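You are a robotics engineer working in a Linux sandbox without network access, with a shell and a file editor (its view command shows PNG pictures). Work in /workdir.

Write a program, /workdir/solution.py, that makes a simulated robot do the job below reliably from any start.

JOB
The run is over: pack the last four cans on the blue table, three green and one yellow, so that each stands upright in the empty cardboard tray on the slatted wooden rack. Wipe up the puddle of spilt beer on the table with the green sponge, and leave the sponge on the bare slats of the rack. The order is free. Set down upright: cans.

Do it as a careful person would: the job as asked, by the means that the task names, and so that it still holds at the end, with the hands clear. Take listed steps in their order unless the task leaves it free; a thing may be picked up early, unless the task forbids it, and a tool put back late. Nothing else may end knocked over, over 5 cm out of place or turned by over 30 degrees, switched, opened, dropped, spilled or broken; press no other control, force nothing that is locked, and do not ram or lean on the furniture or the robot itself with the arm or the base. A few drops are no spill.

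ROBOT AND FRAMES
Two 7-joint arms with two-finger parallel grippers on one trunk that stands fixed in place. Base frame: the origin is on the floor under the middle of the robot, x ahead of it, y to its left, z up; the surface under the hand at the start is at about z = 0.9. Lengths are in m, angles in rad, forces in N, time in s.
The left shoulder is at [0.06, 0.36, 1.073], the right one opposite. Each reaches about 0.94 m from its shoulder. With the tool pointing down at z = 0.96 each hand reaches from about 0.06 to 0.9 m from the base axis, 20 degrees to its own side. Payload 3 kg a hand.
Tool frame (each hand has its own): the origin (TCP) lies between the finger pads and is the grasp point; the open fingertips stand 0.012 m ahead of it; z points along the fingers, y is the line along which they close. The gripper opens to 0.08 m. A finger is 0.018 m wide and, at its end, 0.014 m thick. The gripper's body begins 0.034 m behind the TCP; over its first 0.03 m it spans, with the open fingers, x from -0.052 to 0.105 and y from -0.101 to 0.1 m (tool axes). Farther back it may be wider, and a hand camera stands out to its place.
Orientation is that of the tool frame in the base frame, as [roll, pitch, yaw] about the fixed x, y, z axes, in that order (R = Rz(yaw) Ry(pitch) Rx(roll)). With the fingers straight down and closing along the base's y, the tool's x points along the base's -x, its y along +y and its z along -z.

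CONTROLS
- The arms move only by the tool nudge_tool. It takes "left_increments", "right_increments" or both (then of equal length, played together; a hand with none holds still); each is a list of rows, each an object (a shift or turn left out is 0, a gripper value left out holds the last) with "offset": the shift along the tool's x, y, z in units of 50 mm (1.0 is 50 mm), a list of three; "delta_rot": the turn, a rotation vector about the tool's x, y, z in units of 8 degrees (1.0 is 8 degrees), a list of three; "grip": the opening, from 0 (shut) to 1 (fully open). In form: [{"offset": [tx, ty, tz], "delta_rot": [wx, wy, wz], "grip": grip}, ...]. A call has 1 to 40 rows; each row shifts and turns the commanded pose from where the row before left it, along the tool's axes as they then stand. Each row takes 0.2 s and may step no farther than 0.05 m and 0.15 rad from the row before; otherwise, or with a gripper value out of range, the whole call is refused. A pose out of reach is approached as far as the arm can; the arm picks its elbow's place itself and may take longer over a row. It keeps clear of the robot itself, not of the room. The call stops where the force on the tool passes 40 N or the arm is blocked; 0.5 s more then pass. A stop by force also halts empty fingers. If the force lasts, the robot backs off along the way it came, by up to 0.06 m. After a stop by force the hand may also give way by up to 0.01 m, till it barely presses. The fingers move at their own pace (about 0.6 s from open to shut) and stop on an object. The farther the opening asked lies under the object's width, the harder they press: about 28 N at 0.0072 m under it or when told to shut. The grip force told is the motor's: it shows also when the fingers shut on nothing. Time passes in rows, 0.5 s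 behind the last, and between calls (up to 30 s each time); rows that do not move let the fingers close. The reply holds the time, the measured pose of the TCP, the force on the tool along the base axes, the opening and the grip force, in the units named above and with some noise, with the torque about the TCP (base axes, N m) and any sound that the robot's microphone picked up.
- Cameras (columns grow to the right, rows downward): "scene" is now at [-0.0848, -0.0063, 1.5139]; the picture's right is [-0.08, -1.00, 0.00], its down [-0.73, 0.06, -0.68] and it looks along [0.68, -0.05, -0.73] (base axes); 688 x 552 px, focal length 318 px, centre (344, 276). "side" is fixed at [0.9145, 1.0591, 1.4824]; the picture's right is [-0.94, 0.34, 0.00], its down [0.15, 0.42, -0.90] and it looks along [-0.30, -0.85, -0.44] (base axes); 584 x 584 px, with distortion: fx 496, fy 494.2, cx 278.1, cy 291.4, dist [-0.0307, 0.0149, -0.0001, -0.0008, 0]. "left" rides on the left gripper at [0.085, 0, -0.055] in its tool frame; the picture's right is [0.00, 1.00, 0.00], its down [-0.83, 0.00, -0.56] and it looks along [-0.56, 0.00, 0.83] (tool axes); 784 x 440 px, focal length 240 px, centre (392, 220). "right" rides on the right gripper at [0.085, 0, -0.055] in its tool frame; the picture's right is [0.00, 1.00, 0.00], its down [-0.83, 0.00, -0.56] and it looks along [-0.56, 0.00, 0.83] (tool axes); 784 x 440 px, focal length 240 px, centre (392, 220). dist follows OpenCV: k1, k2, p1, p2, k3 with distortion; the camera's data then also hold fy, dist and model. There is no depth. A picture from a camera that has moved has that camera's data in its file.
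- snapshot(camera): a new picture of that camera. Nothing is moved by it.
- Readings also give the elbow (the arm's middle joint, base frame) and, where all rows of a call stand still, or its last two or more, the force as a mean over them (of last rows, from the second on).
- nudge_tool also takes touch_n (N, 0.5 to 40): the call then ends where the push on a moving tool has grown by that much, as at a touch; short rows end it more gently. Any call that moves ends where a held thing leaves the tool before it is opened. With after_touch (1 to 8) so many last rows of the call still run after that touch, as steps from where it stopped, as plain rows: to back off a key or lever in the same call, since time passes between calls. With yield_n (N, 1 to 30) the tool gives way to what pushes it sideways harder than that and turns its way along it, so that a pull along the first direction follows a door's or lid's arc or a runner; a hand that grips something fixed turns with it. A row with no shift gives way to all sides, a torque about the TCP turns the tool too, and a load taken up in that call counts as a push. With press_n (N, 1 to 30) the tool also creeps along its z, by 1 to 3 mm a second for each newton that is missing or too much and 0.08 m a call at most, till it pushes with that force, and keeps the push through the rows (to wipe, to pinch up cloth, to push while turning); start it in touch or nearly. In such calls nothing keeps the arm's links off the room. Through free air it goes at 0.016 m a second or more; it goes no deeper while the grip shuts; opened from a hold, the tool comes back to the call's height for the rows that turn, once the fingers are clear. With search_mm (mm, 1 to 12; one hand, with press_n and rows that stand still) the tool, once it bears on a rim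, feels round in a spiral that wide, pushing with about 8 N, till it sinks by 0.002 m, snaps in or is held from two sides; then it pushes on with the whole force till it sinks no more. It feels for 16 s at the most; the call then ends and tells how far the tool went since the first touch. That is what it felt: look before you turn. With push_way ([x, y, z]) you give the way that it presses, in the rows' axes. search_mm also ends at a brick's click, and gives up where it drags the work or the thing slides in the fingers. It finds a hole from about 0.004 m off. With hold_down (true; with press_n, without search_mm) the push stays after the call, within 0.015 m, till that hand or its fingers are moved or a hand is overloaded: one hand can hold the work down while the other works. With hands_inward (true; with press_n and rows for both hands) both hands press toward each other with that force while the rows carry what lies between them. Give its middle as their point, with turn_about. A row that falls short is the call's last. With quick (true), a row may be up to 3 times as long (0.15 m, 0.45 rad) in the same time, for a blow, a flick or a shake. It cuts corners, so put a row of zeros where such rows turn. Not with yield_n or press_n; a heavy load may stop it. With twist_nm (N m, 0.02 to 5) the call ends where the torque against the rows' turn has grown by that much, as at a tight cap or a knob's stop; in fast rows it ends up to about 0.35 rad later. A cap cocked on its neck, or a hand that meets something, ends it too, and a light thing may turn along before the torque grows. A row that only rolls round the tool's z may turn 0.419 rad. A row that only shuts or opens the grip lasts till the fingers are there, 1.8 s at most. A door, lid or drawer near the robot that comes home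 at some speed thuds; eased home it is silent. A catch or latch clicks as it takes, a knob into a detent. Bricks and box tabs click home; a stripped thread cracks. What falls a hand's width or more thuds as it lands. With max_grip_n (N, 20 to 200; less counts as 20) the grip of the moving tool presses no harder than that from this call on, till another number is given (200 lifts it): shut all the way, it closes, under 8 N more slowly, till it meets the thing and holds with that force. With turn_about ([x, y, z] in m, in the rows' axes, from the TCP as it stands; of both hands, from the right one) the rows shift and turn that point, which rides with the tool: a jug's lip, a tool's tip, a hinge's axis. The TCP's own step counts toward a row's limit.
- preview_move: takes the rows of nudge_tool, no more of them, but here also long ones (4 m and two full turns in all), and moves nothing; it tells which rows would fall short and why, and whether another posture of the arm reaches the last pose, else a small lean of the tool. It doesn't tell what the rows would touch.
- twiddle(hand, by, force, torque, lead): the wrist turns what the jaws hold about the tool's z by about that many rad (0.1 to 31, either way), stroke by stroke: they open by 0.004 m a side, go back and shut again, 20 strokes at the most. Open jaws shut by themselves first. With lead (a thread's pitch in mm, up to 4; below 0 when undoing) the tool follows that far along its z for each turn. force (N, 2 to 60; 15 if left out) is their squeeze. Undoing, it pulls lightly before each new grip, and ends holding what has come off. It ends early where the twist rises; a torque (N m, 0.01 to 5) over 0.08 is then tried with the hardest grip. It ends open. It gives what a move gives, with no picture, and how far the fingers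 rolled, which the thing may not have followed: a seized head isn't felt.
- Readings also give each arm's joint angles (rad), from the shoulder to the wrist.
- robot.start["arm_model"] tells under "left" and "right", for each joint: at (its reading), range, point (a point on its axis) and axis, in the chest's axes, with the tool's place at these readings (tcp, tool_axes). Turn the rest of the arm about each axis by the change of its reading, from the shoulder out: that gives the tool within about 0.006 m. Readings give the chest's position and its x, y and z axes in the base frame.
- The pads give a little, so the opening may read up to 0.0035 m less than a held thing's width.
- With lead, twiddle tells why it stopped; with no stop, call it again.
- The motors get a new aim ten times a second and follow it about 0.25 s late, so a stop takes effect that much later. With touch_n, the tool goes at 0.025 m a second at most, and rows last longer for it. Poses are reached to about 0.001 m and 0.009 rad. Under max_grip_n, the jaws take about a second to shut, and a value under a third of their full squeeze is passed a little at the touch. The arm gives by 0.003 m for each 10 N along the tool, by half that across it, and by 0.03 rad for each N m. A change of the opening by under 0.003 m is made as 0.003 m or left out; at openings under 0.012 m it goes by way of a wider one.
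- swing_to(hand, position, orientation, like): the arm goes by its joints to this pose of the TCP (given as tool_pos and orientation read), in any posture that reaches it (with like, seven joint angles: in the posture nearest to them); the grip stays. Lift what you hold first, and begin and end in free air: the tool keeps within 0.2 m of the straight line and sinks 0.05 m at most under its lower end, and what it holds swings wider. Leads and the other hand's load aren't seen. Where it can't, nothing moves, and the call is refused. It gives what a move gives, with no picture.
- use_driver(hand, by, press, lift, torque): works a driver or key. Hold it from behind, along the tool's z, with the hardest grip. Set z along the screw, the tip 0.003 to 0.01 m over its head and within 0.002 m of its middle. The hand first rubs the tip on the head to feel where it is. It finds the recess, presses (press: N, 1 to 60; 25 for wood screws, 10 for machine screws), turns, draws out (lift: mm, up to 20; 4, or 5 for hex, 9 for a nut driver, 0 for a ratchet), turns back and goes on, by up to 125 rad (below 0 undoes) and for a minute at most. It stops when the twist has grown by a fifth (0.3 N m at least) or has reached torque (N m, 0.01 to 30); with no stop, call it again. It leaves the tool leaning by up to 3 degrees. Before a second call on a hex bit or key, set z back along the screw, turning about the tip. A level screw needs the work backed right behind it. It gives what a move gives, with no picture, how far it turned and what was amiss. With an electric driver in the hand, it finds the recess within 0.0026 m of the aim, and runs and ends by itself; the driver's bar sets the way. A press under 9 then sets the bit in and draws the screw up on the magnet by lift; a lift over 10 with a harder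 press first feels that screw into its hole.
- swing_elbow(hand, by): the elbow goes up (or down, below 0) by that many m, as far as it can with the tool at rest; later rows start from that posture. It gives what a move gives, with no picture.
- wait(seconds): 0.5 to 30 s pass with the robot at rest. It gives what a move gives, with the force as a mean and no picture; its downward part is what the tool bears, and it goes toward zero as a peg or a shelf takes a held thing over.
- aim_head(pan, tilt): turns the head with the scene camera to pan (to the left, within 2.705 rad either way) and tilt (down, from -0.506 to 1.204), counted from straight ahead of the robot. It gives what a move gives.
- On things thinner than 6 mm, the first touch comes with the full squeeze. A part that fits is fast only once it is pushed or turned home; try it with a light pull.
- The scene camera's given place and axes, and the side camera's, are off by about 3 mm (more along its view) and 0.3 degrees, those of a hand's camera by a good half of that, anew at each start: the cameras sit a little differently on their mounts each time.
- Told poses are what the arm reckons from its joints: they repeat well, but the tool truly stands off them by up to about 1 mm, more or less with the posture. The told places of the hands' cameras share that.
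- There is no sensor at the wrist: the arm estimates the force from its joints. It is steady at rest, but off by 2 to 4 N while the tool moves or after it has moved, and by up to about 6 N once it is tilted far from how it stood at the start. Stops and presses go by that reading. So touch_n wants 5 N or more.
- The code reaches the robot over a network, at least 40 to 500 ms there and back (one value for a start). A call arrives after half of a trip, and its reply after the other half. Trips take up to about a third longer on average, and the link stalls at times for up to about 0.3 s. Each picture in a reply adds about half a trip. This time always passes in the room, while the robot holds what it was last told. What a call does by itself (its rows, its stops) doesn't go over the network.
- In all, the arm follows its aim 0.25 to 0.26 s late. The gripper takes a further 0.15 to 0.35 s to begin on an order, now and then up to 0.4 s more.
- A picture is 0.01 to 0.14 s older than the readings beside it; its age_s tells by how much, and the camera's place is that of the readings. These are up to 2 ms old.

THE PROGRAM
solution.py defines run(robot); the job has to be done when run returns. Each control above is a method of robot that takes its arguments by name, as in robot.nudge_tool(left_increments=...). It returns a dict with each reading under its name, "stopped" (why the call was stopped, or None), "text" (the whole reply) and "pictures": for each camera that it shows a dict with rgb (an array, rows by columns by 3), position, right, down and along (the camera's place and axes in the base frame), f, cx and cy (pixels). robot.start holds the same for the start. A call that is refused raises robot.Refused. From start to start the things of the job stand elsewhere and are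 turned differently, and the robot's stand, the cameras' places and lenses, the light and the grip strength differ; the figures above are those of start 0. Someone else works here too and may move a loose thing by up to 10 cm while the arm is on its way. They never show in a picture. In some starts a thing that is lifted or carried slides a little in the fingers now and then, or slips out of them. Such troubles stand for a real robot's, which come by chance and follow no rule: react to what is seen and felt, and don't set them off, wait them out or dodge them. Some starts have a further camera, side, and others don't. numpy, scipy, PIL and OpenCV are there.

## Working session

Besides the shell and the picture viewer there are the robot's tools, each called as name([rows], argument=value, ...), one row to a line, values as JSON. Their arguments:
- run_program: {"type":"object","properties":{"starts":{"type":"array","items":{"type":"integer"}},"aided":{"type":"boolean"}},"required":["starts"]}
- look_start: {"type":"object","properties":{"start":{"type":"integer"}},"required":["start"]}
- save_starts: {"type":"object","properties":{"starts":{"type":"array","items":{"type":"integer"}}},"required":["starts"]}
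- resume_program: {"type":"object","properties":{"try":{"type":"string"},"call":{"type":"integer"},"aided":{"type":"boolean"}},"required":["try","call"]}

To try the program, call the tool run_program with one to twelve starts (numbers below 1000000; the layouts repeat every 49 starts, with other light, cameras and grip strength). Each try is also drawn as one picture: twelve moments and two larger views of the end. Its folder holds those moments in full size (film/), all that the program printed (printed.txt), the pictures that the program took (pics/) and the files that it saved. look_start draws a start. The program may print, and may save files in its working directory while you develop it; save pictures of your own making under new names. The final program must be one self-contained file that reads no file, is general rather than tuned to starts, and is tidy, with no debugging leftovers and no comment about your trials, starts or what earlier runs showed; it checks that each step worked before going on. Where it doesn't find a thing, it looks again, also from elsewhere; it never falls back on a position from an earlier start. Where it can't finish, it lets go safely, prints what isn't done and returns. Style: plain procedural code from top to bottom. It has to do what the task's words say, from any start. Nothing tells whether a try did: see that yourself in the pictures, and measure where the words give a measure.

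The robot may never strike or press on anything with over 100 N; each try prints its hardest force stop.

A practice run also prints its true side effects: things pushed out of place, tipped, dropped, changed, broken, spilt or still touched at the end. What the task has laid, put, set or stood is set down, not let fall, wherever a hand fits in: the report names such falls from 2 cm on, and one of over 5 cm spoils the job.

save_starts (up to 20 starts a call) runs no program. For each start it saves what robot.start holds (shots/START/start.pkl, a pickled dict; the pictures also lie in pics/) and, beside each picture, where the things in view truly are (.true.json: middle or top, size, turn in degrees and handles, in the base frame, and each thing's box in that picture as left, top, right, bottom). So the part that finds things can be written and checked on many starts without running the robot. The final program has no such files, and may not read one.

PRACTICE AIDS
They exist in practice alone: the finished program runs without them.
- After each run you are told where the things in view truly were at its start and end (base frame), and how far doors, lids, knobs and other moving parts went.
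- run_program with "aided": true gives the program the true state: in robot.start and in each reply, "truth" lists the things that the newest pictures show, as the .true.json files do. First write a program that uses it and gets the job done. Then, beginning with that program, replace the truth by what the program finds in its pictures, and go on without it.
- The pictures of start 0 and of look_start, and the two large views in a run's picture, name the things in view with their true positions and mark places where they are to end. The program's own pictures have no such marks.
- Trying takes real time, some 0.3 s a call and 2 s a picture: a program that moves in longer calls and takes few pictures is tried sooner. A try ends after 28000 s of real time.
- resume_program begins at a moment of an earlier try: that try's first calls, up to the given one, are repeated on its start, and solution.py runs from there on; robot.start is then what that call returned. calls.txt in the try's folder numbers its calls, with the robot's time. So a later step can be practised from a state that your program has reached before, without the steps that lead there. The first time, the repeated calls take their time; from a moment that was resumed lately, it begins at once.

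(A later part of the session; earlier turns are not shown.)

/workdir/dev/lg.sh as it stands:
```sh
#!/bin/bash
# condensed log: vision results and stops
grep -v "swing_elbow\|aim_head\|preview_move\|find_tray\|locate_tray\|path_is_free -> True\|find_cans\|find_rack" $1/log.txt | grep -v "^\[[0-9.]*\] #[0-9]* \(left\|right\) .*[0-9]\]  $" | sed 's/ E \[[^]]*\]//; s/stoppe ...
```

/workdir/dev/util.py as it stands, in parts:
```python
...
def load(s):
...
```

run_program(starts=[105,106,107,108,109,110,111,112,134,114], aided=true)

```text
start 105: the program ran to its end; ended at 195 s after 105 calls; force stops 0; side effects: none; picture: runs/016_start105/film.png
truly, at the start (base frame, m): dark ale can middle [0.392, -0.109, 0.978], turned 125.0 degrees; empty tray top [0.812, -0.021, 0.945], turned -89.0 degrees; dark ale can middle [0.386, -0.179, 0.978], turned 5.0 degrees; dark ale can middle [0.398, -0.25, 0.978], turned 38.0 degrees; pilsner can middle [0.548, 0.178, 0.978], turned -126.0 degrees; sponge middle [0.509, 0.506, 0.916]; slatted rack top [0.88, 0.195, 0.942], turned -90.0 degrees; can tab middle [0.4, -0.117, 1.054], turned to -0.0 degrees (shut 0.0, open 85.0); can tab middle [0.378, -0.171, 1.054], turned to -0.0 degrees (shut 0.0, open 85.0); can tab middle [0.39, -0.256, 1.054], turned to -0.0 degrees (shut 0.0, open 85.0); can tab middle [0.557, 0.172, 1.054], turned to -0.0 degrees (shut 0.0, open 85.0); scale power key middle [0.576, -0.146, 0.924], slid to -0.0 (shut 0.0, open 0.002); digital scale middle [0.566, -0.08, 0.917], turned 41.0 degrees; scale zero key middle [0.63, -0.098, 0.924], slid to -0.0 (shut 0.0, open 0.002); empty tray middle [0.812, -0.021, 0.979], turned -89.0 degrees
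truly, at the end (base frame, m): dark ale can middle [0.733, 0.016, 1.023], turned -123.0 degrees; empty tray top [0.812, -0.021, 0.945], turned -89.0 degrees; dark ale can middle [0.732, -0.068, 1.023], turned 101.0 degrees; dark ale can middle [0.735, -0.168, 1.023], turned 110.0 degrees; pilsner can middle [0.731, 0.118, 1.023], turned -151.0 degrees; sponge middle [0.749, 0.385, 0.958]; slatted rack top [0.88, 0.195, 0.942], turned -90.0 degrees; near outfeed clamp knob middle [0.302, -0.69, 1.007], turned to 0.0 degrees (shut 0.0, open 180.0); far outfeed clamp knob middle [0.498, -0.69, 1.007], turned to 0.0 degrees (shut 0.0, open 180.0); air regulator knob middle [0.439, -0.894, 1.236], turned to 0.0 degrees (shut -135.0, open 135.0)
truly, parts that move: can tab turns from 0 (shut) to 85 (open) degrees: -0 at the start, -0 to -0 on the way, -0 at the end; can tab turns from 0 (shut) to 85 (open) degrees: -0 at the start, -0 to -0 on the way, -0 at the end; can tab turns from 0 (shut) to 85 (open) degrees: -0 at the start, -0 to -0 on the way, -0 at the end; can tab turns from 0 (shut) to 85 (open) degrees: -0 at the start, -0 to -0 on the way, -0 at the end; scale power key slides from 0 (shut) to 2 (open) mm: -0 at the start, -0 to -0 on the way, -0 at the end; scale zero key slides from 0 (shut) to 2 (open) mm: -0 at the start, -0 to -0 on the way, -0 at the end; near outfeed clamp knob turns from 0 (shut) to 180 (open) degrees: 0 at the start, 0 to 0 on the way, 0 at the end; far outfeed clamp knob turns from 0 (shut) to 180 (open) degrees: 0 at the start, 0 to 0 on the way, 0 at the end
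Done: the cans stand in the tray, the table is dry and the sponge lies on the slats.

start 106: the program ran to its end; ended at 198 s after 105 calls; force stops 0; side effects: none; picture: runs/016_start106/film.png
truly, at the start (base frame, m): dark ale can middle [0.392, -0.159, 0.978], turned 125.0 degrees; empty tray top [0.812, -0.071, 0.945], turned -89.0 degrees; dark ale can middle [0.386, -0.229, 0.978], turned 5.0 degrees; dark ale can middle [0.398, -0.3, 0.978], turned 38.0 degrees; pilsner can middle [0.551, 0.233, 0.978], turned -4.0 degrees; sponge middle [0.453, 0.366, 0.916]; slatted rack top [0.88, 0.145, 0.942], turned -90.0 degrees; can tab middle [0.552, 0.244, 1.054], turned to -0.0 degrees (shut 0.0, open 85.0); can tab middle [0.4, -0.167, 1.054], turned to -0.0 degrees (shut 0.0, open 85.0); scale power key middle [0.576, -0.195, 0.924], slid to -0.0 (shut 0.0, open 0.002); scale zero key middle [0.63, -0.148, 0.924], slid to -0.0 (shut 0.0, open 0.002); can tab middle [0.39, -0.306, 1.054], turned to -0.0 degrees (shut 0.0, open 85.0); can tab middle [0.378, -0.221, 1.054], turned to -0.0 degrees (shut 0.0, open 85.0); digital scale middle [0.566, -0.13, 0.917], turned 41.0 degrees; empty tray middle [0.812, -0.071, 0.979], turned -89.0 degrees
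truly, at the end (base frame, m): dark ale can middle [0.834, -0.219, 1.023], turned -155.0 degrees; empty tray top [0.812, -0.071, 0.945], turned -89.0 degrees; dark ale can middle [0.738, -0.117, 1.023], turned 53.0 degrees; dark ale can middle [0.739, -0.217, 1.023], turned 54.0 degrees; pilsner can middle [0.73, 0.069, 1.023], turned -68.0 degrees; sponge middle [0.772, 0.361, 0.958]; slatted rack top [0.88, 0.145, 0.942], turned -90.0 degrees; near outfeed clamp knob middle [0.302, -0.74, 1.007], turned to 0.0 degrees (shut 0.0, open 180.0); far outfeed clamp knob middle [0.498, -0.74, 1.007], turned to 0.0 degrees (shut 0.0, open 180.0)
truly, parts that move: can tab turns from 0 (shut) to 85 (open) degrees: -0 at the start, -0 to -0 on the way, -0 at the end; can tab turns from 0 (shut) to 85 (open) degrees: -0 at the start, -0 to -0 on the way, -0 at the end; scale power key slides from 0 (shut) to 2 (open) mm: -0 at the start, -0 to -0 on the way, -0 at the end; scale zero key slides from 0 (shut) to 2 (open) mm: -0 at the start, -0 to -0 on the way, -0 at the end; can tab turns from 0 (shut) to 85 (open) degrees: -0 at the start, -0 to -0 on the way, -0 at the end; can tab turns from 0 (shut) to 85 (open) degrees: -0 at the start, -0 to -0 on the way, -0 at the end; far outfeed clamp knob turns from 0 (shut) to 180 (open) degrees: 0 at the start, 0 to 0 on the way, 0 at the end; near outfeed clamp knob turns from 0 (shut) to 180 (open) degrees: 0 at the start, 0 to 0 on the way, 0 at the end
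Done: the cans stand in the tray, the table is dry and the sponge lies on the slats.

start 107: the program ran to its end; ended at 253 s after 120 calls; force stops 0; side effects: none; picture: runs/016_start107/film.png
truly, at the start (base frame, m): dark ale can middle [0.43, -0.177, 0.978], turned 72.0 degrees; empty tray top [0.862, -0.121, 0.945], turned -89.0 degrees; dark ale can middle [0.436, -0.279, 0.978], turned 5.0 degrees; dark ale can middle [0.448, -0.35, 0.978], turned 38.0 degrees; pilsner can middle [0.552, 0.195, 0.978], turned -126.0 degrees; sponge middle [0.565, 0.374, 0.916]; slatted rack top [0.93, 0.095, 0.942], turned -90.0 degrees; can tab middle [0.428, -0.188, 1.054], turned to -0.0 degrees (shut 0.0, open 85.0); can tab middle [0.561, 0.189, 1.054], turned to -0.0 degrees (shut 0.0, open 85.0); can tab middle [0.428, -0.271, 1.054], turned to -0.0 degrees (shut 0.0, open 85.0); can tab middle [0.44, -0.356, 1.054], turned to -0.0 degrees (shut 0.0, open 85.0); scale power key middle [0.626, -0.245, 0.924], slid to -0.0 (shut 0.0, open 0.002); digital scale middle [0.616, -0.18, 0.917], turned 41.0 degrees; scale zero key middle [0.68, -0.198, 0.924], slid to -0.0 (shut 0.0, open 0.002)
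truly, at the end (base frame, m): dark ale can middle [0.873, -0.265, 1.023], turned 99.0 degrees; empty tray top [0.862, -0.121, 0.945], turned -89.0 degrees; dark ale can middle [0.78, -0.263, 1.023], turned 61.0 degrees; dark ale can middle [0.78, -0.078, 1.023], turned 110.0 degrees; pilsner can middle [0.783, 0.022, 1.023], turned 131.0 degrees; sponge middle [0.818, 0.359, 0.958]; slatted rack top [0.93, 0.095, 0.942], turned -90.0 degrees; near outfeed clamp knob middle [0.352, -0.79, 1.007], turned to 0.0 degrees (shut 0.0, open 180.0); far outfeed clamp knob middle [0.548, -0.79, 1.007], turned to 0.0 degrees (shut 0.0, open 180.0)
truly, parts that move: can tab turns from 0 (shut) to 85 (open) degrees: -0 at the start, -0 to -0 on the way, -0 at the end; can tab turns from 0 (shut) to 85 (open) degrees: -0 at the start, -0 to -0 on the way, -0 at the end; can tab turns from 0 (shut) to 85 (open) degrees: -0 at the start, -0 to -0 on the way, -0 at the end; can tab turns from 0 (shut) to 85 (open) degrees: -0 at the start, -0 to -0 on the way, -0 at the end; scale power key slides from 0 (shut) to 2 (open) mm: -0 at the start, -0 to -0 on the way, -0 at the end; scale zero key slides from 0 (shut) to 2 (open) mm: -0 at the start, -0 to -0 on the way, -0 at the end; near outfeed clamp knob turns from 0 (shut) to 180 (open) degrees: 0 at the start, 0 to 0 on the way, 0 at the end; far outfeed clamp knob turns from 0 (shut) to 180 (open) degrees: 0 at the start, 0 to 0 on the way, 0 at the end
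Done: the cans stand in the tray, the table is dry and the sponge lies on the slats.

start 108: the program ran to its end; ended at 186 s after 105 calls; force stops 0; side effects: none; picture: runs/016_start108/film.png
truly, at the start (base frame, m): dark ale can middle [0.342, -0.209, 0.978], turned 125.0 degrees; empty tray top [0.762, -0.121, 0.945], turned -89.0 degrees; dark ale can middle [0.336, -0.279, 0.978], turned 5.0 degrees; dark ale can middle [0.348, -0.35, 0.978], turned 38.0 degrees; pilsner can middle [0.524, 0.087, 0.978], turned -141.0 degrees; sponge middle [0.479, 0.278, 0.916]; slatted rack top [0.83, 0.095, 0.942], turned -90.0 degrees; can tab middle [0.531, 0.079, 1.054], turned to -0.0 degrees (shut 0.0, open 85.0); can tab middle [0.35, -0.217, 1.054], turned to -0.0 degrees (shut 0.0, open 85.0); can tab middle [0.34, -0.356, 1.054], turned to -0.0 degrees (shut 0.0, open 85.0); can tab middle [0.328, -0.271, 1.054], turned to -0.0 degrees (shut 0.0, open 85.0); scale power key middle [0.526, -0.246, 0.924], slid to -0.0 (shut 0.0, open 0.002); scale zero key middle [0.58, -0.198, 0.924], slid to -0.0 (shut 0.0, open 0.002); digital scale middle [0.516, -0.18, 0.917], turned 41.0 degrees; empty tray middle [0.762, -0.121, 0.979], turned -89.0 degrees
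truly, at the end (base frame, m): dark ale can middle [0.683, -0.164, 1.023], turned 117.0 degrees; dark ale can middle [0.685, -0.266, 1.023], turned 13.0 degrees; dark ale can middle [0.679, -0.079, 1.023], turned 62.0 degrees; pilsner can middle [0.679, 0.018, 1.023], turned -156.0 degrees; sponge middle [0.71, 0.388, 0.958]; slatted rack top [0.83, 0.095, 0.942], turned -90.0 degrees; far outfeed clamp knob middle [0.448, -0.79, 1.007], turned to 0.0 degrees (shut 0.0, open 180.0); near outfeed clamp knob middle [0.252, -0.79, 1.007], turned to 0.0 degrees (shut 0.0, open 180.0); red stop button middle [0.65, 0.633, 0.967], slid to -0.0 (shut 0.0, open 0.005)
truly, parts that move: can tab turns from 0 (shut) to 85 (open) degrees: -0 at the start, -0 to -0 on the way, -0 at the end; can tab turns from 0 (shut) to 85 (open) degrees: -0 at the start, -0 to -0 on the way, -0 at the end; can tab turns from 0 (shut) to 85 (open) degrees: -0 at the start, -0 to -0 on the way, -0 at the end; can tab turns from 0 (shut) to 85 (open) degrees: -0 at the start, -0 to -0 on the way, -0 at the end; scale power key slides from 0 (shut) to 2 (open) mm: -0 at the start, -0 to -0 on the way, -0 at the end; scale zero key slides from 0 (shut) to 2 (open) mm: -0 at the start, -0 to -0 on the way, -0 at the end; red stop button slides from 0 (shut) to 5 (open) mm: -0 at the start, -0 to -0 on the way, -0 at the end; far outfeed clamp knob turns from 0 (shut) to 180 (open) degrees: 0 at the start, 0 to 0 on the way, 0 at the end
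Done: the cans stand in the tray, the table is dry and the sponge lies on the slats.

start 109: the program ran to its end; ended at 215 s after 105 calls; force stops 0; side effects: none; picture: runs/016_start109/film.png
truly, at the start (base frame, m): dark ale can middle [0.389, -0.097, 0.978], turned -29.0 degrees; empty tray top [0.812, -0.071, 0.945], turned -89.0 degrees; dark ale can middle [0.386, -0.229, 0.978], turned 5.0 degrees; dark ale can middle [0.398, -0.3, 0.978], turned 38.0 degrees; pilsner can middle [0.59, 0.143, 0.978], turned -42.0 degrees; sponge middle [0.419, 0.299, 0.916]; slatted rack top [0.88, 0.145, 0.942], turned -90.0 degrees; can tab middle [0.597, 0.151, 1.054], turned to -0.0 degrees (shut 0.0, open 85.0); can tab middle [0.379, -0.094, 1.054], turned to -0.0 degrees (shut 0.0, open 85.0); scale power key middle [0.576, -0.196, 0.924], slid to -0.0 (shut 0.0, open 0.002); digital scale middle [0.566, -0.13, 0.917], turned 41.0 degrees; scale zero key middle [0.63, -0.148, 0.924], slid to -0.0 (shut 0.0, open 0.002); empty tray middle [0.812, -0.071, 0.979], turned -89.0 degrees
truly, at the end (base frame, m): dark ale can middle [0.732, -0.035, 1.023], turned -29.0 degrees; empty tray top [0.812, -0.071, 0.945], turned -89.0 degrees; dark ale can middle [0.733, -0.219, 1.023], turned 14.0 degrees; dark ale can middle [0.735, -0.122, 1.023], turned 47.0 degrees; pilsner can middle [0.73, 0.066, 1.023], turned -114.0 degrees; sponge middle [0.756, 0.359, 0.958]; slatted rack top [0.88, 0.145, 0.942], turned -90.0 degrees; near outfeed clamp knob middle [0.302, -0.74, 1.007], turned to 0.0 degrees (shut 0.0, open 180.0); far outfeed clamp knob middle [0.498, -0.74, 1.007], turned to 0.0 degrees (shut 0.0, open 180.0); air regulator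 knob middle [0.439, -0.944, 1.236], turned to 0.0 degrees (shut -135.0, open 135.0)
truly, parts that move: can tab turns from 0 (shut) to 85 (open) degrees: -0 at the start, -0 to -0 on the way, -0 at the end; can tab turns from 0 (shut) to 85 (open) degrees: -0 at the start, -0 to -0 on the way, -0 at the end; scale power key slides from 0 (shut) to 2 (open) mm: -0 at the start, -0 to -0 on the way, -0 at the end; scale zero key slides from 0 (shut) to 2 (open) mm: -0 at the start, -0 to -0 on the way, -0 at the end; near outfeed clamp knob turns from 0 (shut) to 180 (open) degrees: 0 at the start, 0 to 0 on the way, 0 at the end; far outfeed clamp knob turns from 0 (shut) to 180 (open) degrees: 0 at the start, 0 to 0 on the way, 0 at the end; air regulator knob turns from -135 (shut) to 135 (open) degrees: 0 at the start, 0 to 0 on the way, 0 at the end; can tab turns from 0 (shut) to 85 (open) degrees: -0 at the start, -0 to -0 on the way, -0 at the end
Done: the cans stand in the tray, the table is dry and the sponge lies on the slats.

start 110: the program ran to its end; ended at 218 s after 105 calls; force stops 0; side effects: none; picture: runs/016_start110/film.png
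truly, at the start (base frame, m): dark ale can middle [0.389, -0.166, 0.978], turned -59.0 degrees; empty tray top [0.812, -0.121, 0.945], turned -89.0 degrees; dark ale can middle [0.386, -0.279, 0.978], turned 5.0 degrees; dark ale can middle [0.398, -0.35, 0.978], turned 38.0 degrees; pilsner can middle [0.455, 0.084, 0.978], turned -19.0 degrees; sponge middle [0.408, 0.296, 0.916]; slatted rack top [0.88, 0.095, 0.942], turned -90.0 degrees; can tab middle [0.459, 0.094, 1.054], turned to -0.0 degrees (shut 0.0, open 85.0); can tab middle [0.39, -0.356, 1.054], turned to -0.0 degrees (shut 0.0, open 85.0); can tab middle [0.378, -0.271, 1.054], turned to -0.0 degrees (shut 0.0, open 85.0); can tab middle [0.382, -0.158, 1.054], turned to -0.0 degrees (shut 0.0, open 85.0); scale power key middle [0.576, -0.246, 0.924], slid to -0.0 (shut 0.0, open 0.002); scale zero key middle [0.63, -0.198, 0.924], slid to -0.0 (shut 0.0, open 0.002); digital scale middle [0.566, -0.18, 0.917], turned 41.0 degrees; empty tray middle [0.812, -0.121, 0.979], turned -89.0 degrees
truly, at the end (base frame, m): dark ale can middle [0.736, -0.267, 1.023], turned -83.0 degrees; empty tray top [0.812, -0.121, 0.945], turned -89.0 degrees; dark ale can middle [0.732, -0.083, 1.023], turned 77.0 degrees; dark ale can middle [0.734, -0.167, 1.023], turned 53.0 degrees; pilsner can middle [0.728, 0.018, 1.023], turned -83.0 degrees; sponge middle [0.761, 0.38, 0.958]; slatted rack top [0.88, 0.095, 0.942], turned -90.0 degrees; near outfeed clamp knob middle [0.302, -0.79, 1.007], turned to 0.0 degrees (shut 0.0, open 180.0); far outfeed clamp knob middle [0.498, -0.79, 1.007], turned to 0.0 degrees (shut 0.0, open 180.0)
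truly, parts that move: can tab turns from 0 (shut) to 85 (open) degrees: -0 at the start, -0 to -0 on the way, -0 at the end; can tab turns from 0 (shut) to 85 (open) degrees: -0 at the start, -0 to -0 on the way, -0 at the end; can tab turns from 0 (shut) to 85 (open) degrees: -0 at the start, -0 to -0 on the way, -0 at the end; can tab turns from 0 (shut) to 85 (open) degrees: -0 at the start, -0 to -0 on the way, -0 at the end; scale power key slides from 0 (shut) to 2 (open) mm: -0 at the start, -0 to -0 on the way, -0 at the end; scale zero key slides from 0 (shut) to 2 (open) mm: -0 at the start, -0 to -0 on the way, -0 at the end; near outfeed clamp knob turns from 0 (shut) to 180 (open) degrees: 0 at the start, 0 to 0 on the way, 0 at the end; far outfeed clamp knob turns from 0 (shut) to 180 (open) degrees: 0 at the start, 0 to 0 on the way, 0 at the end
Done: the cans stand in the tray, the table is dry and the sponge lies on the slats.

start 111: the program ran to its end; ended at 213 s after 120 calls; force stops 0; side effects: none; picture: runs/016_start111/film.png
truly, at the start (base frame, m): dark ale can middle [0.386, -0.128, 0.978], turned -89.0 degrees; empty tray top [0.812, -0.071, 0.945], turned -89.0 degrees; dark ale can middle [0.386, -0.229, 0.978], turned 5.0 degrees; dark ale can middle [0.398, -0.3, 0.978], turned 38.0 degrees; pilsner can middle [0.45, 0.229, 0.978], turned -26.0 degrees; sponge middle [0.575, 0.428, 0.916]; slatted rack top [0.88, 0.145, 0.942], turned -90.0 degrees; can tab middle [0.455, 0.239, 1.054], turned to -0.0 degrees (shut 0.0, open 85.0); can tab middle [0.39, -0.306, 1.054], turned to -0.0 degrees (shut 0.0, open 85.0); can tab middle [0.378, -0.221, 1.054], turned to -0.0 degrees (shut 0.0, open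 85.0); scale power key middle [0.576, -0.196, 0.924], slid to -0.0 (shut 0.0, open 0.002); scale zero key middle [0.63, -0.148, 0.924], slid to -0.0 (shut 0.0, open 0.002); can tab middle [0.384, -0.118, 1.054], turned to -0.0 degrees (shut 0.0, open 85.0); digital scale middle [0.566, -0.13, 0.917], turned 41.0 degrees; empty tray middle [0.812, -0.071, 0.979], turned -89.0 degrees
truly, at the end (base frame, m): dark ale can middle [0.735, -0.034, 1.023], turned -77.0 degrees; dark ale can middle [0.734, -0.121, 1.023], turned 7.0 degrees; dark ale can middle [0.738, -0.221, 1.023], turned 46.0 degrees; pilsner can middle [0.731, 0.065, 1.023], turned -97.0 degrees; sponge middle [0.772, 0.359, 0.958]; slatted rack top [0.88, 0.145, 0.942], turned -90.0 degrees; near outfeed clamp knob middle [0.302, -0.74, 1.007], turned to 0.0 degrees (shut 0.0, open 180.0); far outfeed clamp knob middle [0.498, -0.74, 1.007], turned to 0.0 degrees (shut 0.0, open 180.0); air regulator knob middle [0.439, -0.944, 1.236], turned to 0.0 degrees (shut -135.0, open 135.0)
truly, parts that move: can tab turns from 0 (shut) to 85 (open) degrees: -0 at the start, -0 to -0 on the way, -0 at the end; can tab turns from 0 (shut) to 85 (open) degrees: -0 at the start, -0 to -0 on the way, -0 at the end; can tab turns from 0 (shut) to 85 (open) degrees: -0 at the start, -0 to -0 on the way, -0 at the end; scale power key slides from 0 (shut) to 2 (open) mm: -0 at the start, -0 to -0 on the way, -0 at the end; scale zero key slides from 0 (shut) to 2 (open) mm: -0 at the start, -0 to -0 on the way, -0 at the end; can tab turns from 0 (shut) to 85 (open) degrees: -0 at the start, -0 to -0 on the way, -0 at the end; near outfeed clamp knob turns from 0 (shut) to 180 (open) degrees: 0 at the start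, 0 to 0 on the way, 0 at the end; far outfeed clamp knob turns from 0 (shut) to 180 (open) degrees: 0 at the start, 0 to 0 on the way, 0 at the end
Done: the cans stand in the tray, the table is dry and the sponge lies on the slats.

start 112: the program ran to its end; ended at 196 s after 105 calls; force stops 0; side effects: none; picture: runs/016_start112/film.png
truly, at the start (base frame, m): dark ale can middle [0.392, -0.125, 0.978], turned 25.0 degrees; empty tray top [0.812, -0.121, 0.945], turned -89.0 degrees; dark ale can middle [0.386, -0.279, 0.978], turned 5.0 degrees; dark ale can middle [0.398, -0.35, 0.978], turned 38.0 degrees; pilsner can middle [0.526, 0.073, 0.978], turned -35.0 degrees; sponge middle [0.498, 0.275, 0.916]; slatted rack top [0.88, 0.095, 0.942], turned -90.0 degrees; can tab middle [0.378, -0.271, 1.054], turned to -0.0 degrees (shut 0.0, open 85.0); can tab middle [0.39, -0.356, 1.054], turned to -0.0 degrees (shut 0.0, open 85.0); can tab middle [0.532, 0.082, 1.054], turned to -0.0 degrees (shut 0.0, open 85.0); can tab middle [0.383, -0.131, 1.054], turned to -0.0 degrees (shut 0.0, open 85.0); scale power key middle [0.576, -0.246, 0.924], slid to -0.0 (shut 0.0, open 0.002); digital scale middle [0.566, -0.18, 0.917], turned 41.0 degrees; scale zero key middle [0.63, -0.198, 0.924], slid to -0.0 (shut 0.0, open 0.002)
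truly, at the end (base frame, m): dark ale can middle [0.736, -0.258, 1.023], turned 1.0 degrees; empty tray top [0.812, -0.121, 0.945], turned -89.0 degrees; dark ale can middle [0.733, -0.079, 1.023], turned 101.0 degrees; dark ale can middle [0.734, -0.158, 1.023], turned 53.0 degrees; pilsner can middle [0.73, 0.024, 1.023], turned -52.0 degrees; sponge middle [0.759, 0.367, 0.958]; slatted rack top [0.88, 0.095, 0.942], turned -90.0 degrees; far outfeed clamp knob middle [0.498, -0.79, 1.007], turned to 0.0 degrees (shut 0.0, open 180.0)
truly, parts that move: can tab turns from 0 (shut) to 85 (open) degrees: -0 at the start, -0 to -0 on the way, -0 at the end; can tab turns from 0 (shut) to 85 (open) degrees: -0 at the start, -0 to -0 on the way, -0 at the end; can tab turns from 0 (shut) to 85 (open) degrees: -0 at the start, -0 to -0 on the way, -0 at the end; can tab turns from 0 (shut) to 85 (open) degrees: -0 at the start, -0 to -0 on the way, -0 at the end; scale power key slides from 0 (shut) to 2 (open) mm: -0 at the start, -0 to -0 on the way, -0 at the end; scale zero key slides from 0 (shut) to 2 (open) mm: -0 at the start, -0 to -0 on the way, -0 at the end; far outfeed clamp knob turns from 0 (shut) to 180 (open) degrees: 0 at the start, 0 to 0 on the way, 0 at the end; can tab turns from 0 (shut) to 85 (open) degrees: -0 at the start, -0 to -0 on the way, -0 at the end
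Done: the cans stand in the tray, the table is dry and the sponge lies on the slats.

start 134: the program ran to its end; ended at 204 s after 108 calls; force stops 0; side effects: none; picture: runs/016_start134/film.png
truly, at the start (base frame, m): dark ale can middle [0.428, 0.197, 0.978], turned -38.0 degrees; empty tray top [0.695, 0.524, 0.945], turned -44.0 degrees; dark ale can middle [0.506, 0.111, 0.978], turned 50.0 degrees; dark ale can middle [0.564, 0.07, 0.978], turned 83.0 degrees; pilsner can middle [0.353, 0.479, 0.978], turned -32.0 degrees; sponge middle [0.196, 0.619, 0.916]; slatted rack top [0.59, 0.725, 0.942], turned -45.0 degrees; can tab middle [0.359, 0.488, 1.054], turned to -0.0 degrees (shut 0.0, open 85.0); can tab middle [0.495, 0.111, 1.054], turned to -0.0 degrees (shut 0.0, open 85.0); can tab middle [0.563, 0.059, 1.054], turned to -0.0 degrees (shut 0.0, open 85.0); can tab middle [0.418, 0.202, 1.054], turned to -0.0 degrees (shut 0.0, open 85.0); digital scale middle [0.563, 0.309, 0.917], turned 86.0 degrees; scale power key middle [0.616, 0.269, 0.924], slid to -0.0 (shut 0.0, open 0.002); scale zero key middle [0.621, 0.341, 0.924], slid to -0.0 (shut 0.0, open 0.002); empty tray middle [0.695, 0.524, 0.979], turned -44.0 degrees
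truly, at the end (base frame, m): dark ale can middle [0.671, 0.438, 1.023], turned 18.0 degrees; dark ale can middle [0.607, 0.496, 1.023], turned 121.0 degrees; dark ale can middle [0.739, 0.365, 1.023], turned 106.0 degrees; pilsner can middle [0.538, 0.564, 1.023], turned -31.0 degrees; sponge middle [0.463, 0.783, 0.958]; slatted rack top [0.59, 0.725, 0.942], turned -45.0 degrees; can tab middle [0.544, 0.573, 1.099], turned to -0.0 degrees (shut 0.0, open 85.0)
truly, parts that move: can tab turns from 0 (shut) to 85 (open) degrees: -0 at the start, -0 to -0 on the way, -0 at the end; can tab turns from 0 (shut) to 85 (open) degrees: -0 at the start, -0 to -0 on the way, -0 at the end; can tab turns from 0 (shut) to 85 (open) degrees: -0 at the start, -0 to -0 on the way, -0 at the end; can tab turns from 0 (shut) to 85 (open) degrees: -0 at the start, -0 to -0 on the way, -0 at the end; scale power key slides from 0 (shut) to 2 (open) mm: -0 at the start, -0 to -0 on the way, -0 at the end; scale zero key slides from 0 (shut) to 2 (open) mm: -0 at the start, -0 to -0 on the way, -0 at the end; can tab turns from 0 (shut) to 85 (open) degrees: -0 at the start, -0 to -0 on the way, -0 at the end; can tab turns from 0 (shut) to 85 (open) degrees: -0 at the start, -0 to -0 on the way, -0 at the end
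Done: the cans stand in the tray, the table is dry and the sponge lies on the slats.

start 114: the program ran to its end; ended at 212 s after 105 calls; force stops 0; side effects: none; picture: runs/016_start114/film.png
truly, at the start (base frame, m): dark ale can middle [0.43, -0.101, 0.978], turned -57.0 degrees; empty tray top [0.862, -0.071, 0.945], turned -89.0 degrees; dark ale can middle [0.436, -0.229, 0.978], turned 5.0 degrees; dark ale can middle [0.448, -0.3, 0.978], turned 38.0 degrees; pilsner can middle [0.496, 0.3, 0.978], turned 119.0 degrees; sponge middle [0.642, 0.388, 0.916]; slatted rack top [0.93, 0.145, 0.942], turned -90.0 degrees; can tab middle [0.428, -0.221, 1.054], turned to -0.0 degrees (shut 0.0, open 85.0); can tab middle [0.423, -0.093, 1.054], turned to -0.0 degrees (shut 0.0, open 85.0); can tab middle [0.44, -0.306, 1.054], turned to -0.0 degrees (shut 0.0, open 85.0); can tab middle [0.487, 0.295, 1.054], turned to -0.0 degrees (shut 0.0, open 85.0); scale power key middle [0.626, -0.195, 0.924], slid to -0.0 (shut 0.0, open 0.002); digital scale middle [0.616, -0.13, 0.917], turned 41.0 degrees; scale zero key middle [0.68, -0.148, 0.924], slid to -0.0 (shut 0.0, open 0.002)
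truly, at the end (base frame, m): dark ale can middle [0.874, -0.214, 1.023], turned -33.0 degrees; empty tray top [0.862, -0.071, 0.945], turned -89.0 degrees; dark ale can middle [0.779, -0.111, 1.023], turned 53.0 degrees; dark ale can middle [0.78, -0.217, 1.023], turned 109.0 degrees; pilsner can middle [0.782, 0.072, 1.023], turned 55.0 degrees; sponge middle [0.806, 0.325, 0.958]; slatted rack top [0.93, 0.145, 0.942], turned -90.0 degrees; near outfeed clamp knob middle [0.352, -0.74, 1.007], turned to 0.0 degrees (shut 0.0, open 180.0); far outfeed clamp knob middle [0.548, -0.74, 1.007], turned to 0.0 degrees (shut 0.0, open 180.0); air regulator knob middle [0.489, -0.943, 1.236], turned to 0.0 degrees (shut -135.0, open 135.0)
truly, parts that move: can tab turns from 0 (shut) to 85 (open) degrees: -0 at the start, -0 to -0 on the way, -0 at the end; can tab turns from 0 (shut) to 85 (open) degrees: -0 at the start, -0 to -0 on the way, -0 at the end; can tab turns from 0 (shut) to 85 (open) degrees: -0 at the start, -0 to -0 on the way, -0 at the end; can tab turns from 0 (shut) to 85 (open) degrees: -0 at the start, -0 to -0 on the way, -0 at the end; scale power key slides from 0 (shut) to 2 (open) mm: -0 at the start, -0 to -0 on the way, -0 at the end; scale zero key slides from 0 (shut) to 2 (open) mm: -0 at the start, -0 to -0 on the way, -0 at the end; near outfeed clamp knob turns from 0 (shut) to 180 (open) degrees: 0 at the start, 0 to 0 on the way, 0 at the end; far outfeed clamp knob turns from 0 (shut) to 180 (open) degrees: 0 at the start, 0 to 0 on the way, 0 at the end
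Done: the cans stand in the tray, the table is dry and the sponge lies on the slats.
```

```bash
cd /workdir; for s in 107 111 134; do echo == $s; dev/lg.sh runs/016_start$s 170 | grep -v "snapshot\|find_can_near -> \[\|plan_pack\|aim_at_can -> \[\|r 1[0-9] .*touch$" ; done
```

```text
== 107
[52.2] lower_till_touch -> 0.0047
[57.6] carry_can -> True
[91.3] lower_till_touch -> -0.0000
[96.1] carry_can -> True
[128.7] lower_till_touch -> 0.0000
[132.9] carry_can -> True
[153.6] #73 left 17  [0.5992, 0.1273, 1.0987] F [-0.2, 0.2, 1.6] w 0.0155 0.0 STOP r 8 (left hand): the held thing left the tool
[158.1] carry_can -> False
[191.2] #91 left 11 {'touch_n': 5} [0.7833, 0.0214, 1.0855] F [0.0, 2.5, -1.9] w 0.065 39.7 STOP r 7 (left hand): touch
[193.6] lower_till_touch -> 0.0060
[197.6] carry_can -> True
[203.0] find_puddle -> (<1028 pts [ 0.473 -0.019]>, <1352 pts [ 0.477 -0.016]>)
[203.0] find_sponge -> [0.5696, 0.3769, 1.2083, 0.9]
[218.9] pick_sponge -> [0.5647, 0.3743, 1.212, 0.9]
[227.0] lower_till_touch -> -0.0014
[242.5] lower_till_touch -> -0.0016
[251.5] find_sponge -> [0.8209, 0.3603, 3.0962, 0.942]
[251.5] beer_is_gone -> True
== 111
[48.9] lower_till_touch -> 0.0017
[52.1] carry_can -> True
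[68.7] #37 right 14  [0.4098, -0.2277, 1.0942] F [2.7, -0.3, 1.2] w 0.0057 0.2 STOP r 4 (right hand): the held thing left the tool
[71.8] carry_can -> False
[100.1] lower_till_touch -> -0.0007
[103.4] carry_can -> True
[132.0] lower_till_touch -> 0.0000
[136.3] carry_can -> True
[164.5] lower_till_touch -> -0.0000
[168.0] carry_can -> True
[172.7] find_puddle -> (<1031 pts [0.43  0.028]>, <1345 pts [0.434 0.034]>)
[172.7] find_sponge -> [0.5815, 0.4254, 0.4636, 0.9]
[184.4] pick_sponge -> [0.573, 0.4292, 0.4784, 0.9]
[191.3] lower_till_touch -> -0.0003
[204.9] lower_till_touch -> 0.0004
[212.2] find_sponge -> [0.7787, 0.3559, 0.0345, 0.942]
[212.2] beer_is_gone -> True
== 134
[52.5] lower_till_touch -> 0.0009
[55.8] carry_can -> True
[86.3] lower_till_touch -> -0.0005
[89.8] carry_can -> True
[121.0] lower_till_touch -> 0.0008
[124.6] carry_can -> True
[150.4] lower_till_touch -> -0.0005
[154.7] carry_can -> True
[158.6] find_puddle -> (<1006 pts [0.338 0.316]>, <1492 pts [0.335 0.32 ]>)
[158.6] find_sponge -> None
[158.6] find_sponge -> [0.1942, 0.6192, 2.3329, 0.9]
[173.9] pick_sponge -> [0.1926, 0.6178, 2.3062, 0.9]
[181.3] lower_till_touch -> -0.0010
[194.3] lower_till_touch -> -0.0021
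[202.4] find_sponge -> None
[202.4] find_sponge -> [0.4583, 0.7801, 0.811, 0.942]
[202.4] beer_is_gone -> True
```

View /workdir/runs/016_start107/film.png

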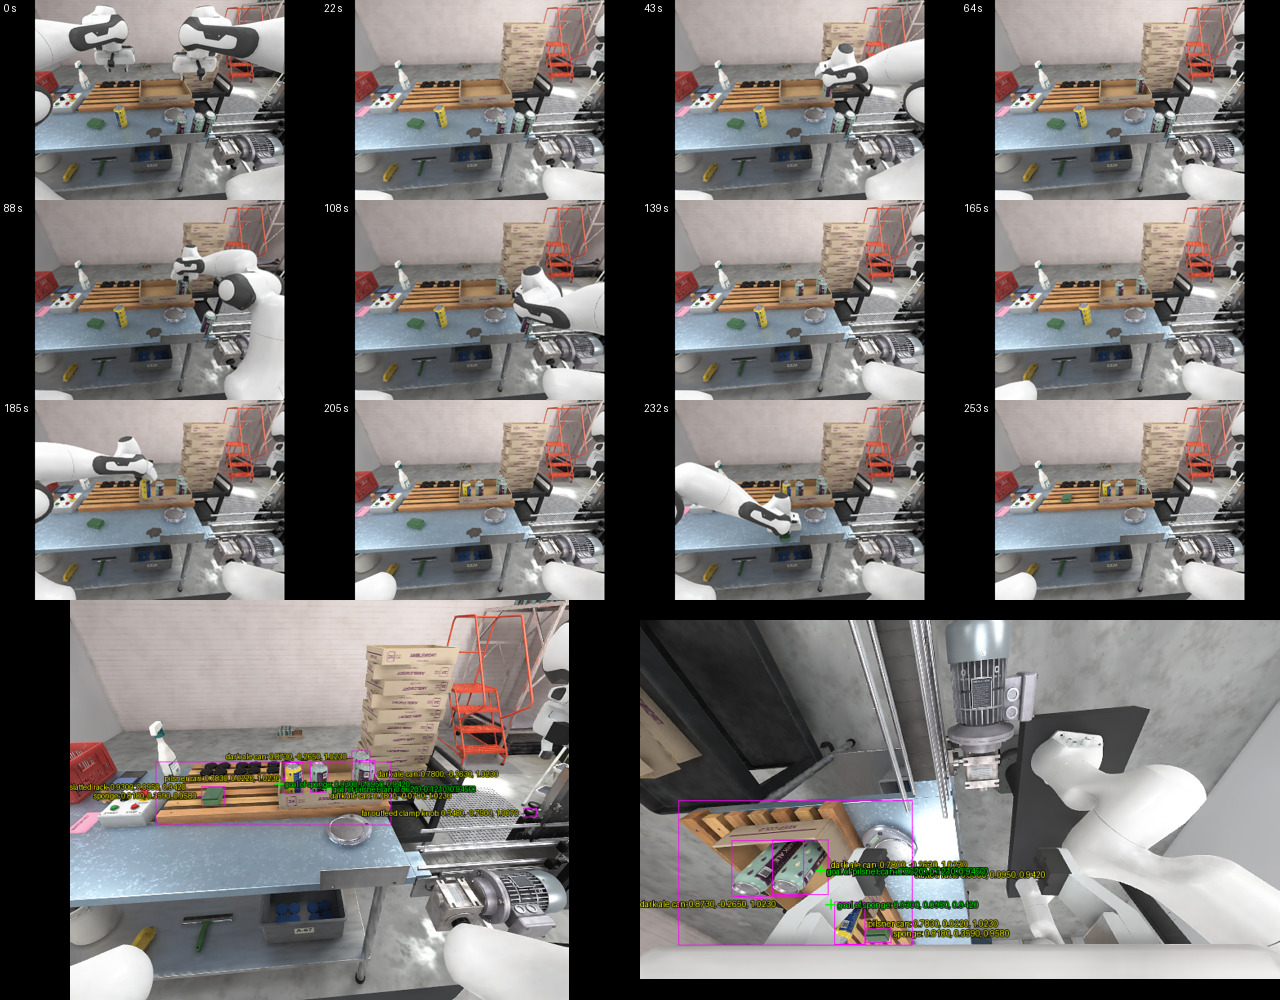

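```bash
cd /workdir/dev; cat > moved.py <<'E'
import json,glob,sys,numpy as np
for d in sorted(glob.glob(sys.argv[1] if len(sys.argv)>1 else '/workdir/runs/0*')):
    try: recs=[json.loads(l) for l in open(d+'/truth.jsonl')]
    except Exception: continue
    known={}
    for r in recs:
        for t in r['truth']:
            n=t['name']
            if 'tab' in n or 'knob' in n or 'key' in n or 'button' in n: continue
            k=n+('/top' if 'top' in t and 'centre' not in t else '')
            c=np.array(t.get('centre',t.get('top')))
            L=known.setdefault(k,[])
            if not any(np.linalg.norm(c-x)<.004 for x in L):
                if len(L)>=(3 if n=='dark ale can' else 1) and not (n.endswith('can') and c[2]>1.0) and not (n=='sponge' and c[2]>.95):
                    print(d[14:],r['n'],round(r['time']),r['cam'],k,c,'nearest earlier',np.round(min(np.linalg.norm(c-x) for x in L),3))
                L.append(c)
E
python moved.py | grep -v "^014\|^015"
```

```text
Traceback (most recent call last):
  File "/workdir/dev/moved.py", line 15, in <module>
    print(d[14:],r['n'],round(r['time']),r['cam'],k,c,'nearest earlier',np.round(min(np.linalg.norm(c-x) for x in L),3))
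                 ~^^^^^
KeyError: 'n'
```

```bash
cd /workdir/dev; sed -i "s/r\['n'\],round(r\['time'\]),r\['cam'\]/r.get('n'),round(r.get('time',0)),r['cam']/" moved.py; python moved.py | grep -v "^014\|^015"
```

```text
008_start1 None 26 left four-pack carrier [1.032 0.04  0.948] nearest earlier 0.16
008_start1 None 155 left sponge [0.441 0.144 0.93 ] nearest earlier 0.276
008_start1 None 163 left sponge [0.41  0.134 0.917] nearest earlier 0.035
008_start1 None 169 left four-pack carrier [1.032 0.36  0.948] nearest earlier 0.16
008_start1 None 169 left four-pack carrier [1.032 0.52  0.948] nearest earlier 0.16
008_start15 None 103 left four-pack carrier [1.082 0.15  0.948] nearest earlier 0.16
008_start15 None 161 left sponge [0.49  0.093 0.931] nearest earlier 0.242
008_start15 None 169 left sponge [0.459 0.084 0.917] nearest earlier 0.035
008_start15 None 175 left four-pack carrier [1.082 0.31  0.948] nearest earlier 0.16
008_start15 None 175 left four-pack carrier [1.082 0.47  0.948] nearest earlier 0.16
008_start19 None 50 right four-pack carrier [1.032 0.15  0.948] nearest earlier 0.16
008_start19 None 128 left sponge [0.441 0.095 0.929] nearest earlier 0.203
008_start19 None 136 left sponge [0.41  0.084 0.916] nearest earlier 0.035
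008_start19 None 141 left four-pack carrier [1.032 0.31  0.948] nearest earlier 0.16
008_start19 None 141 left four-pack carrier [1.032 0.47  0.948] nearest earlier 0.16
008_start24 None 23 left four-pack carrier [1.082 0.04  0.948] nearest earlier 0.16
008_start24 None 132 left sponge [0.49  0.144 0.929] nearest earlier 0.306
008_start24 None 139 left sponge [0.46  0.133 0.917] nearest earlier 0.034
008_start24 None 145 left four-pack carrier [1.082 0.36  0.948] nearest earlier 0.16
008_start24 None 145 left four-pack carrier [1.082 0.52  0.948] nearest earlier 0.16
008_start27 None 25 left four-pack carrier [1.082 0.04  0.948] nearest earlier 0.16
008_start27 None 142 left four-pack carrier [1.082 0.36  0.948] nearest earlier 0.16
008_start27 None 151 left sponge [0.492 0.144 0.93 ] nearest earlier 0.32
008_start27 None 159 left sponge [0.46  0.133 0.916] nearest earlier 0.037
008_start27 None 165 left four-pack carrier [1.082 0.52  0.948] nearest earlier 0.16
008_start3 None 52 left four-pack carrier [0.982 0.1   0.948] nearest earlier 0.16
008_start3 None 137 left sponge [0.391 0.044 0.93 ] nearest earlier 0.265
008_start3 None 145 left sponge [0.361 0.034 0.917] nearest earlier 0.034
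008_start3 None 151 left four-pack carrier [0.982 0.26  0.948] nearest earlier 0.16
008_start3 None 151 left four-pack carrier [0.982 0.42  0.948] nearest earlier 0.16
008_start33 None 52 right four-pack carrier [1.032 0.05  0.948] nearest earlier 0.16
008_start33 None 120 left four-pack carrier [1.032 0.37  0.948] nearest earlier 0.32
008_start33 None 120 left four-pack carrier [1.032 0.21  0.948] nearest earlier 0.16
008_start33 None 133 left sponge [ 0.442 -0.005  0.93 ] nearest earlier 0.364
008_start33 None 140 left sponge [ 0.411 -0.015  0.916] nearest earlier 0.035
008_start9 None 92 right four-pack carrier [1.082 0.1   0.948] nearest earlier 0.16
008_start9 None 155 left sponge [0.491 0.045 0.928] nearest earlier 0.337
008_start9 None 163 left sponge [0.459 0.034 0.916] nearest earlier 0.036
008_start9 None 169 left four-pack carrier [1.082 0.26  0.948] nearest earlier 0.16
008_start9 None 169 left four-pack carrier [1.082 0.42  0.948] nearest earlier 0.16
009_start51 63 114 scene pilsner can [0.355 0.334 0.933] nearest earlier 0.188
009_start51 63 114 scene sponge [0.438 0.423 0.916] nearest earlier 0.103
009_start85 65 135 scene empty tray/top [0.701 0.526 0.945] nearest earlier 0.006
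009_start85 65 135 scene pilsner can [0.431 0.408 0.933] nearest earlier 0.115
009_start85 68 140 left empty tray [0.701 0.526 0.979] nearest earlier 0.006
009_start85 164 267 left four-pack carrier [0.694 0.836 0.948] nearest earlier 0.16
009_start85 164 267 left four-pack carrier [0.468 1.062 0.948] nearest earlier 0.16
009_start85 164 267 left four-pack carrier [0.807 0.723 0.948] nearest earlier 0.16
011_start1 None 43 left pilsner can [0.484 0.22  0.933] nearest earlier 0.097
011_start1 None 86 left pilsner can [0.48  0.204 0.933] nearest earlier 0.016
011_start1 None 147 left dark ale can [0.483 0.22  0.933] nearest earlier 0.329
011_start1 None 147 left pilsner can [0.567 0.206 0.933] nearest earlier 0.049
011_start1 None 188 left dark ale can [0.481 0.324 0.978] nearest earlier 0.113
012_start85 102 197 left four-pack carrier [0.694 0.836 0.948] nearest earlier 0.16
012_start85 102 197 left four-pack carrier [0.468 1.062 0.948] nearest earlier 0.16
012_start85 102 197 left four-pack carrier [0.807 0.723 0.948] nearest earlier 0.16
016_start107 78 165 scene pilsner can [0.57  0.166 0.978] nearest earlier 0.034
```

```bash
cd /workdir/dev; cat > moved2.py <<'E'
from util import *
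import glob
for d in sorted(glob.glob('/workdir/runs/0*')):
    try: recs=[json.loads(l) for l in open(d+'/truth.jsonl')]
    except Exception: continue
    s=int(d.split('start')[-1]); _,tr=load(s%49)
    out=[]
    for r in recs[:3]:
      for t in r['truth']:
        n=t['name']
        if n.endswith(' can') or n in('sponge','empty tray'):
            c=np.array(t.get('centre',t.get('top')))[:2]
            ref=[np.array(x.get('centre',x.get('top')))[:2] for x in tr['things'] if x['name']==n] or [tr['tray']]
            e=min(np.linalg.norm(c-x) for x in ref)
            if e>.004: out.append((r.get('n'),n,round(e,3)))
    print(d[14:],out[:4], end='; ' if not out else '\n')
E
python moved2.py; dev=1; cd ..; dev/lg.sh runs/009_start51 | sed -n 1,60p | grep -n "sponge\|left the\|TRUE"
```

```text
008_start1 []; 008_start15 []; 008_start19 []; 008_start24 []; 008_start27 []; 008_start3 []; 008_start33 []; 008_start9 []; 009_start51 []; 009_start81 []; 009_start85 []; 011_start1 [(None, 'pilsner can', np.float64(0.086)), (None, 'pilsner can', np.float64(0.086))]
012_start15 []; 012_start51 []; 012_start81 []; 012_start85 []; 014_start101 [(18, 'dark ale can', np.float64(0.539)), (20, 'dark ale can', np.float64(0.539))]
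014_start102 [(19, 'dark ale can', np.float64(0.151)), (21, 'dark ale can', np.float64(0.151))]
014_start103 [(19, 'dark ale can', np.float64(0.444)), (19, 'sponge', np.float64(0.008)), (21, 'dark ale can', np.float64(0.444)), (21, 'sponge', np.float64(0.008))]
014_start104 [(19, 'dark ale can', np.float64(0.181)), (21, 'dark ale can', np.float64(0.181))]
015_start101 []; 015_start15 []; 015_start51 []; 015_start85 [(12, 'pilsner can', np.float64(0.01))]
016_start105 []; 016_start106 []; 016_start107 []; 016_start108 []; 016_start109 []; 016_start110 []; 016_start111 []; 016_start112 []; 016_start114 []; 016_start134 []; 
```

```bash
cd /workdir/dev; cat core.py devtail.py exp_topple.py > ../solution.py
```

```text
(no output)
```

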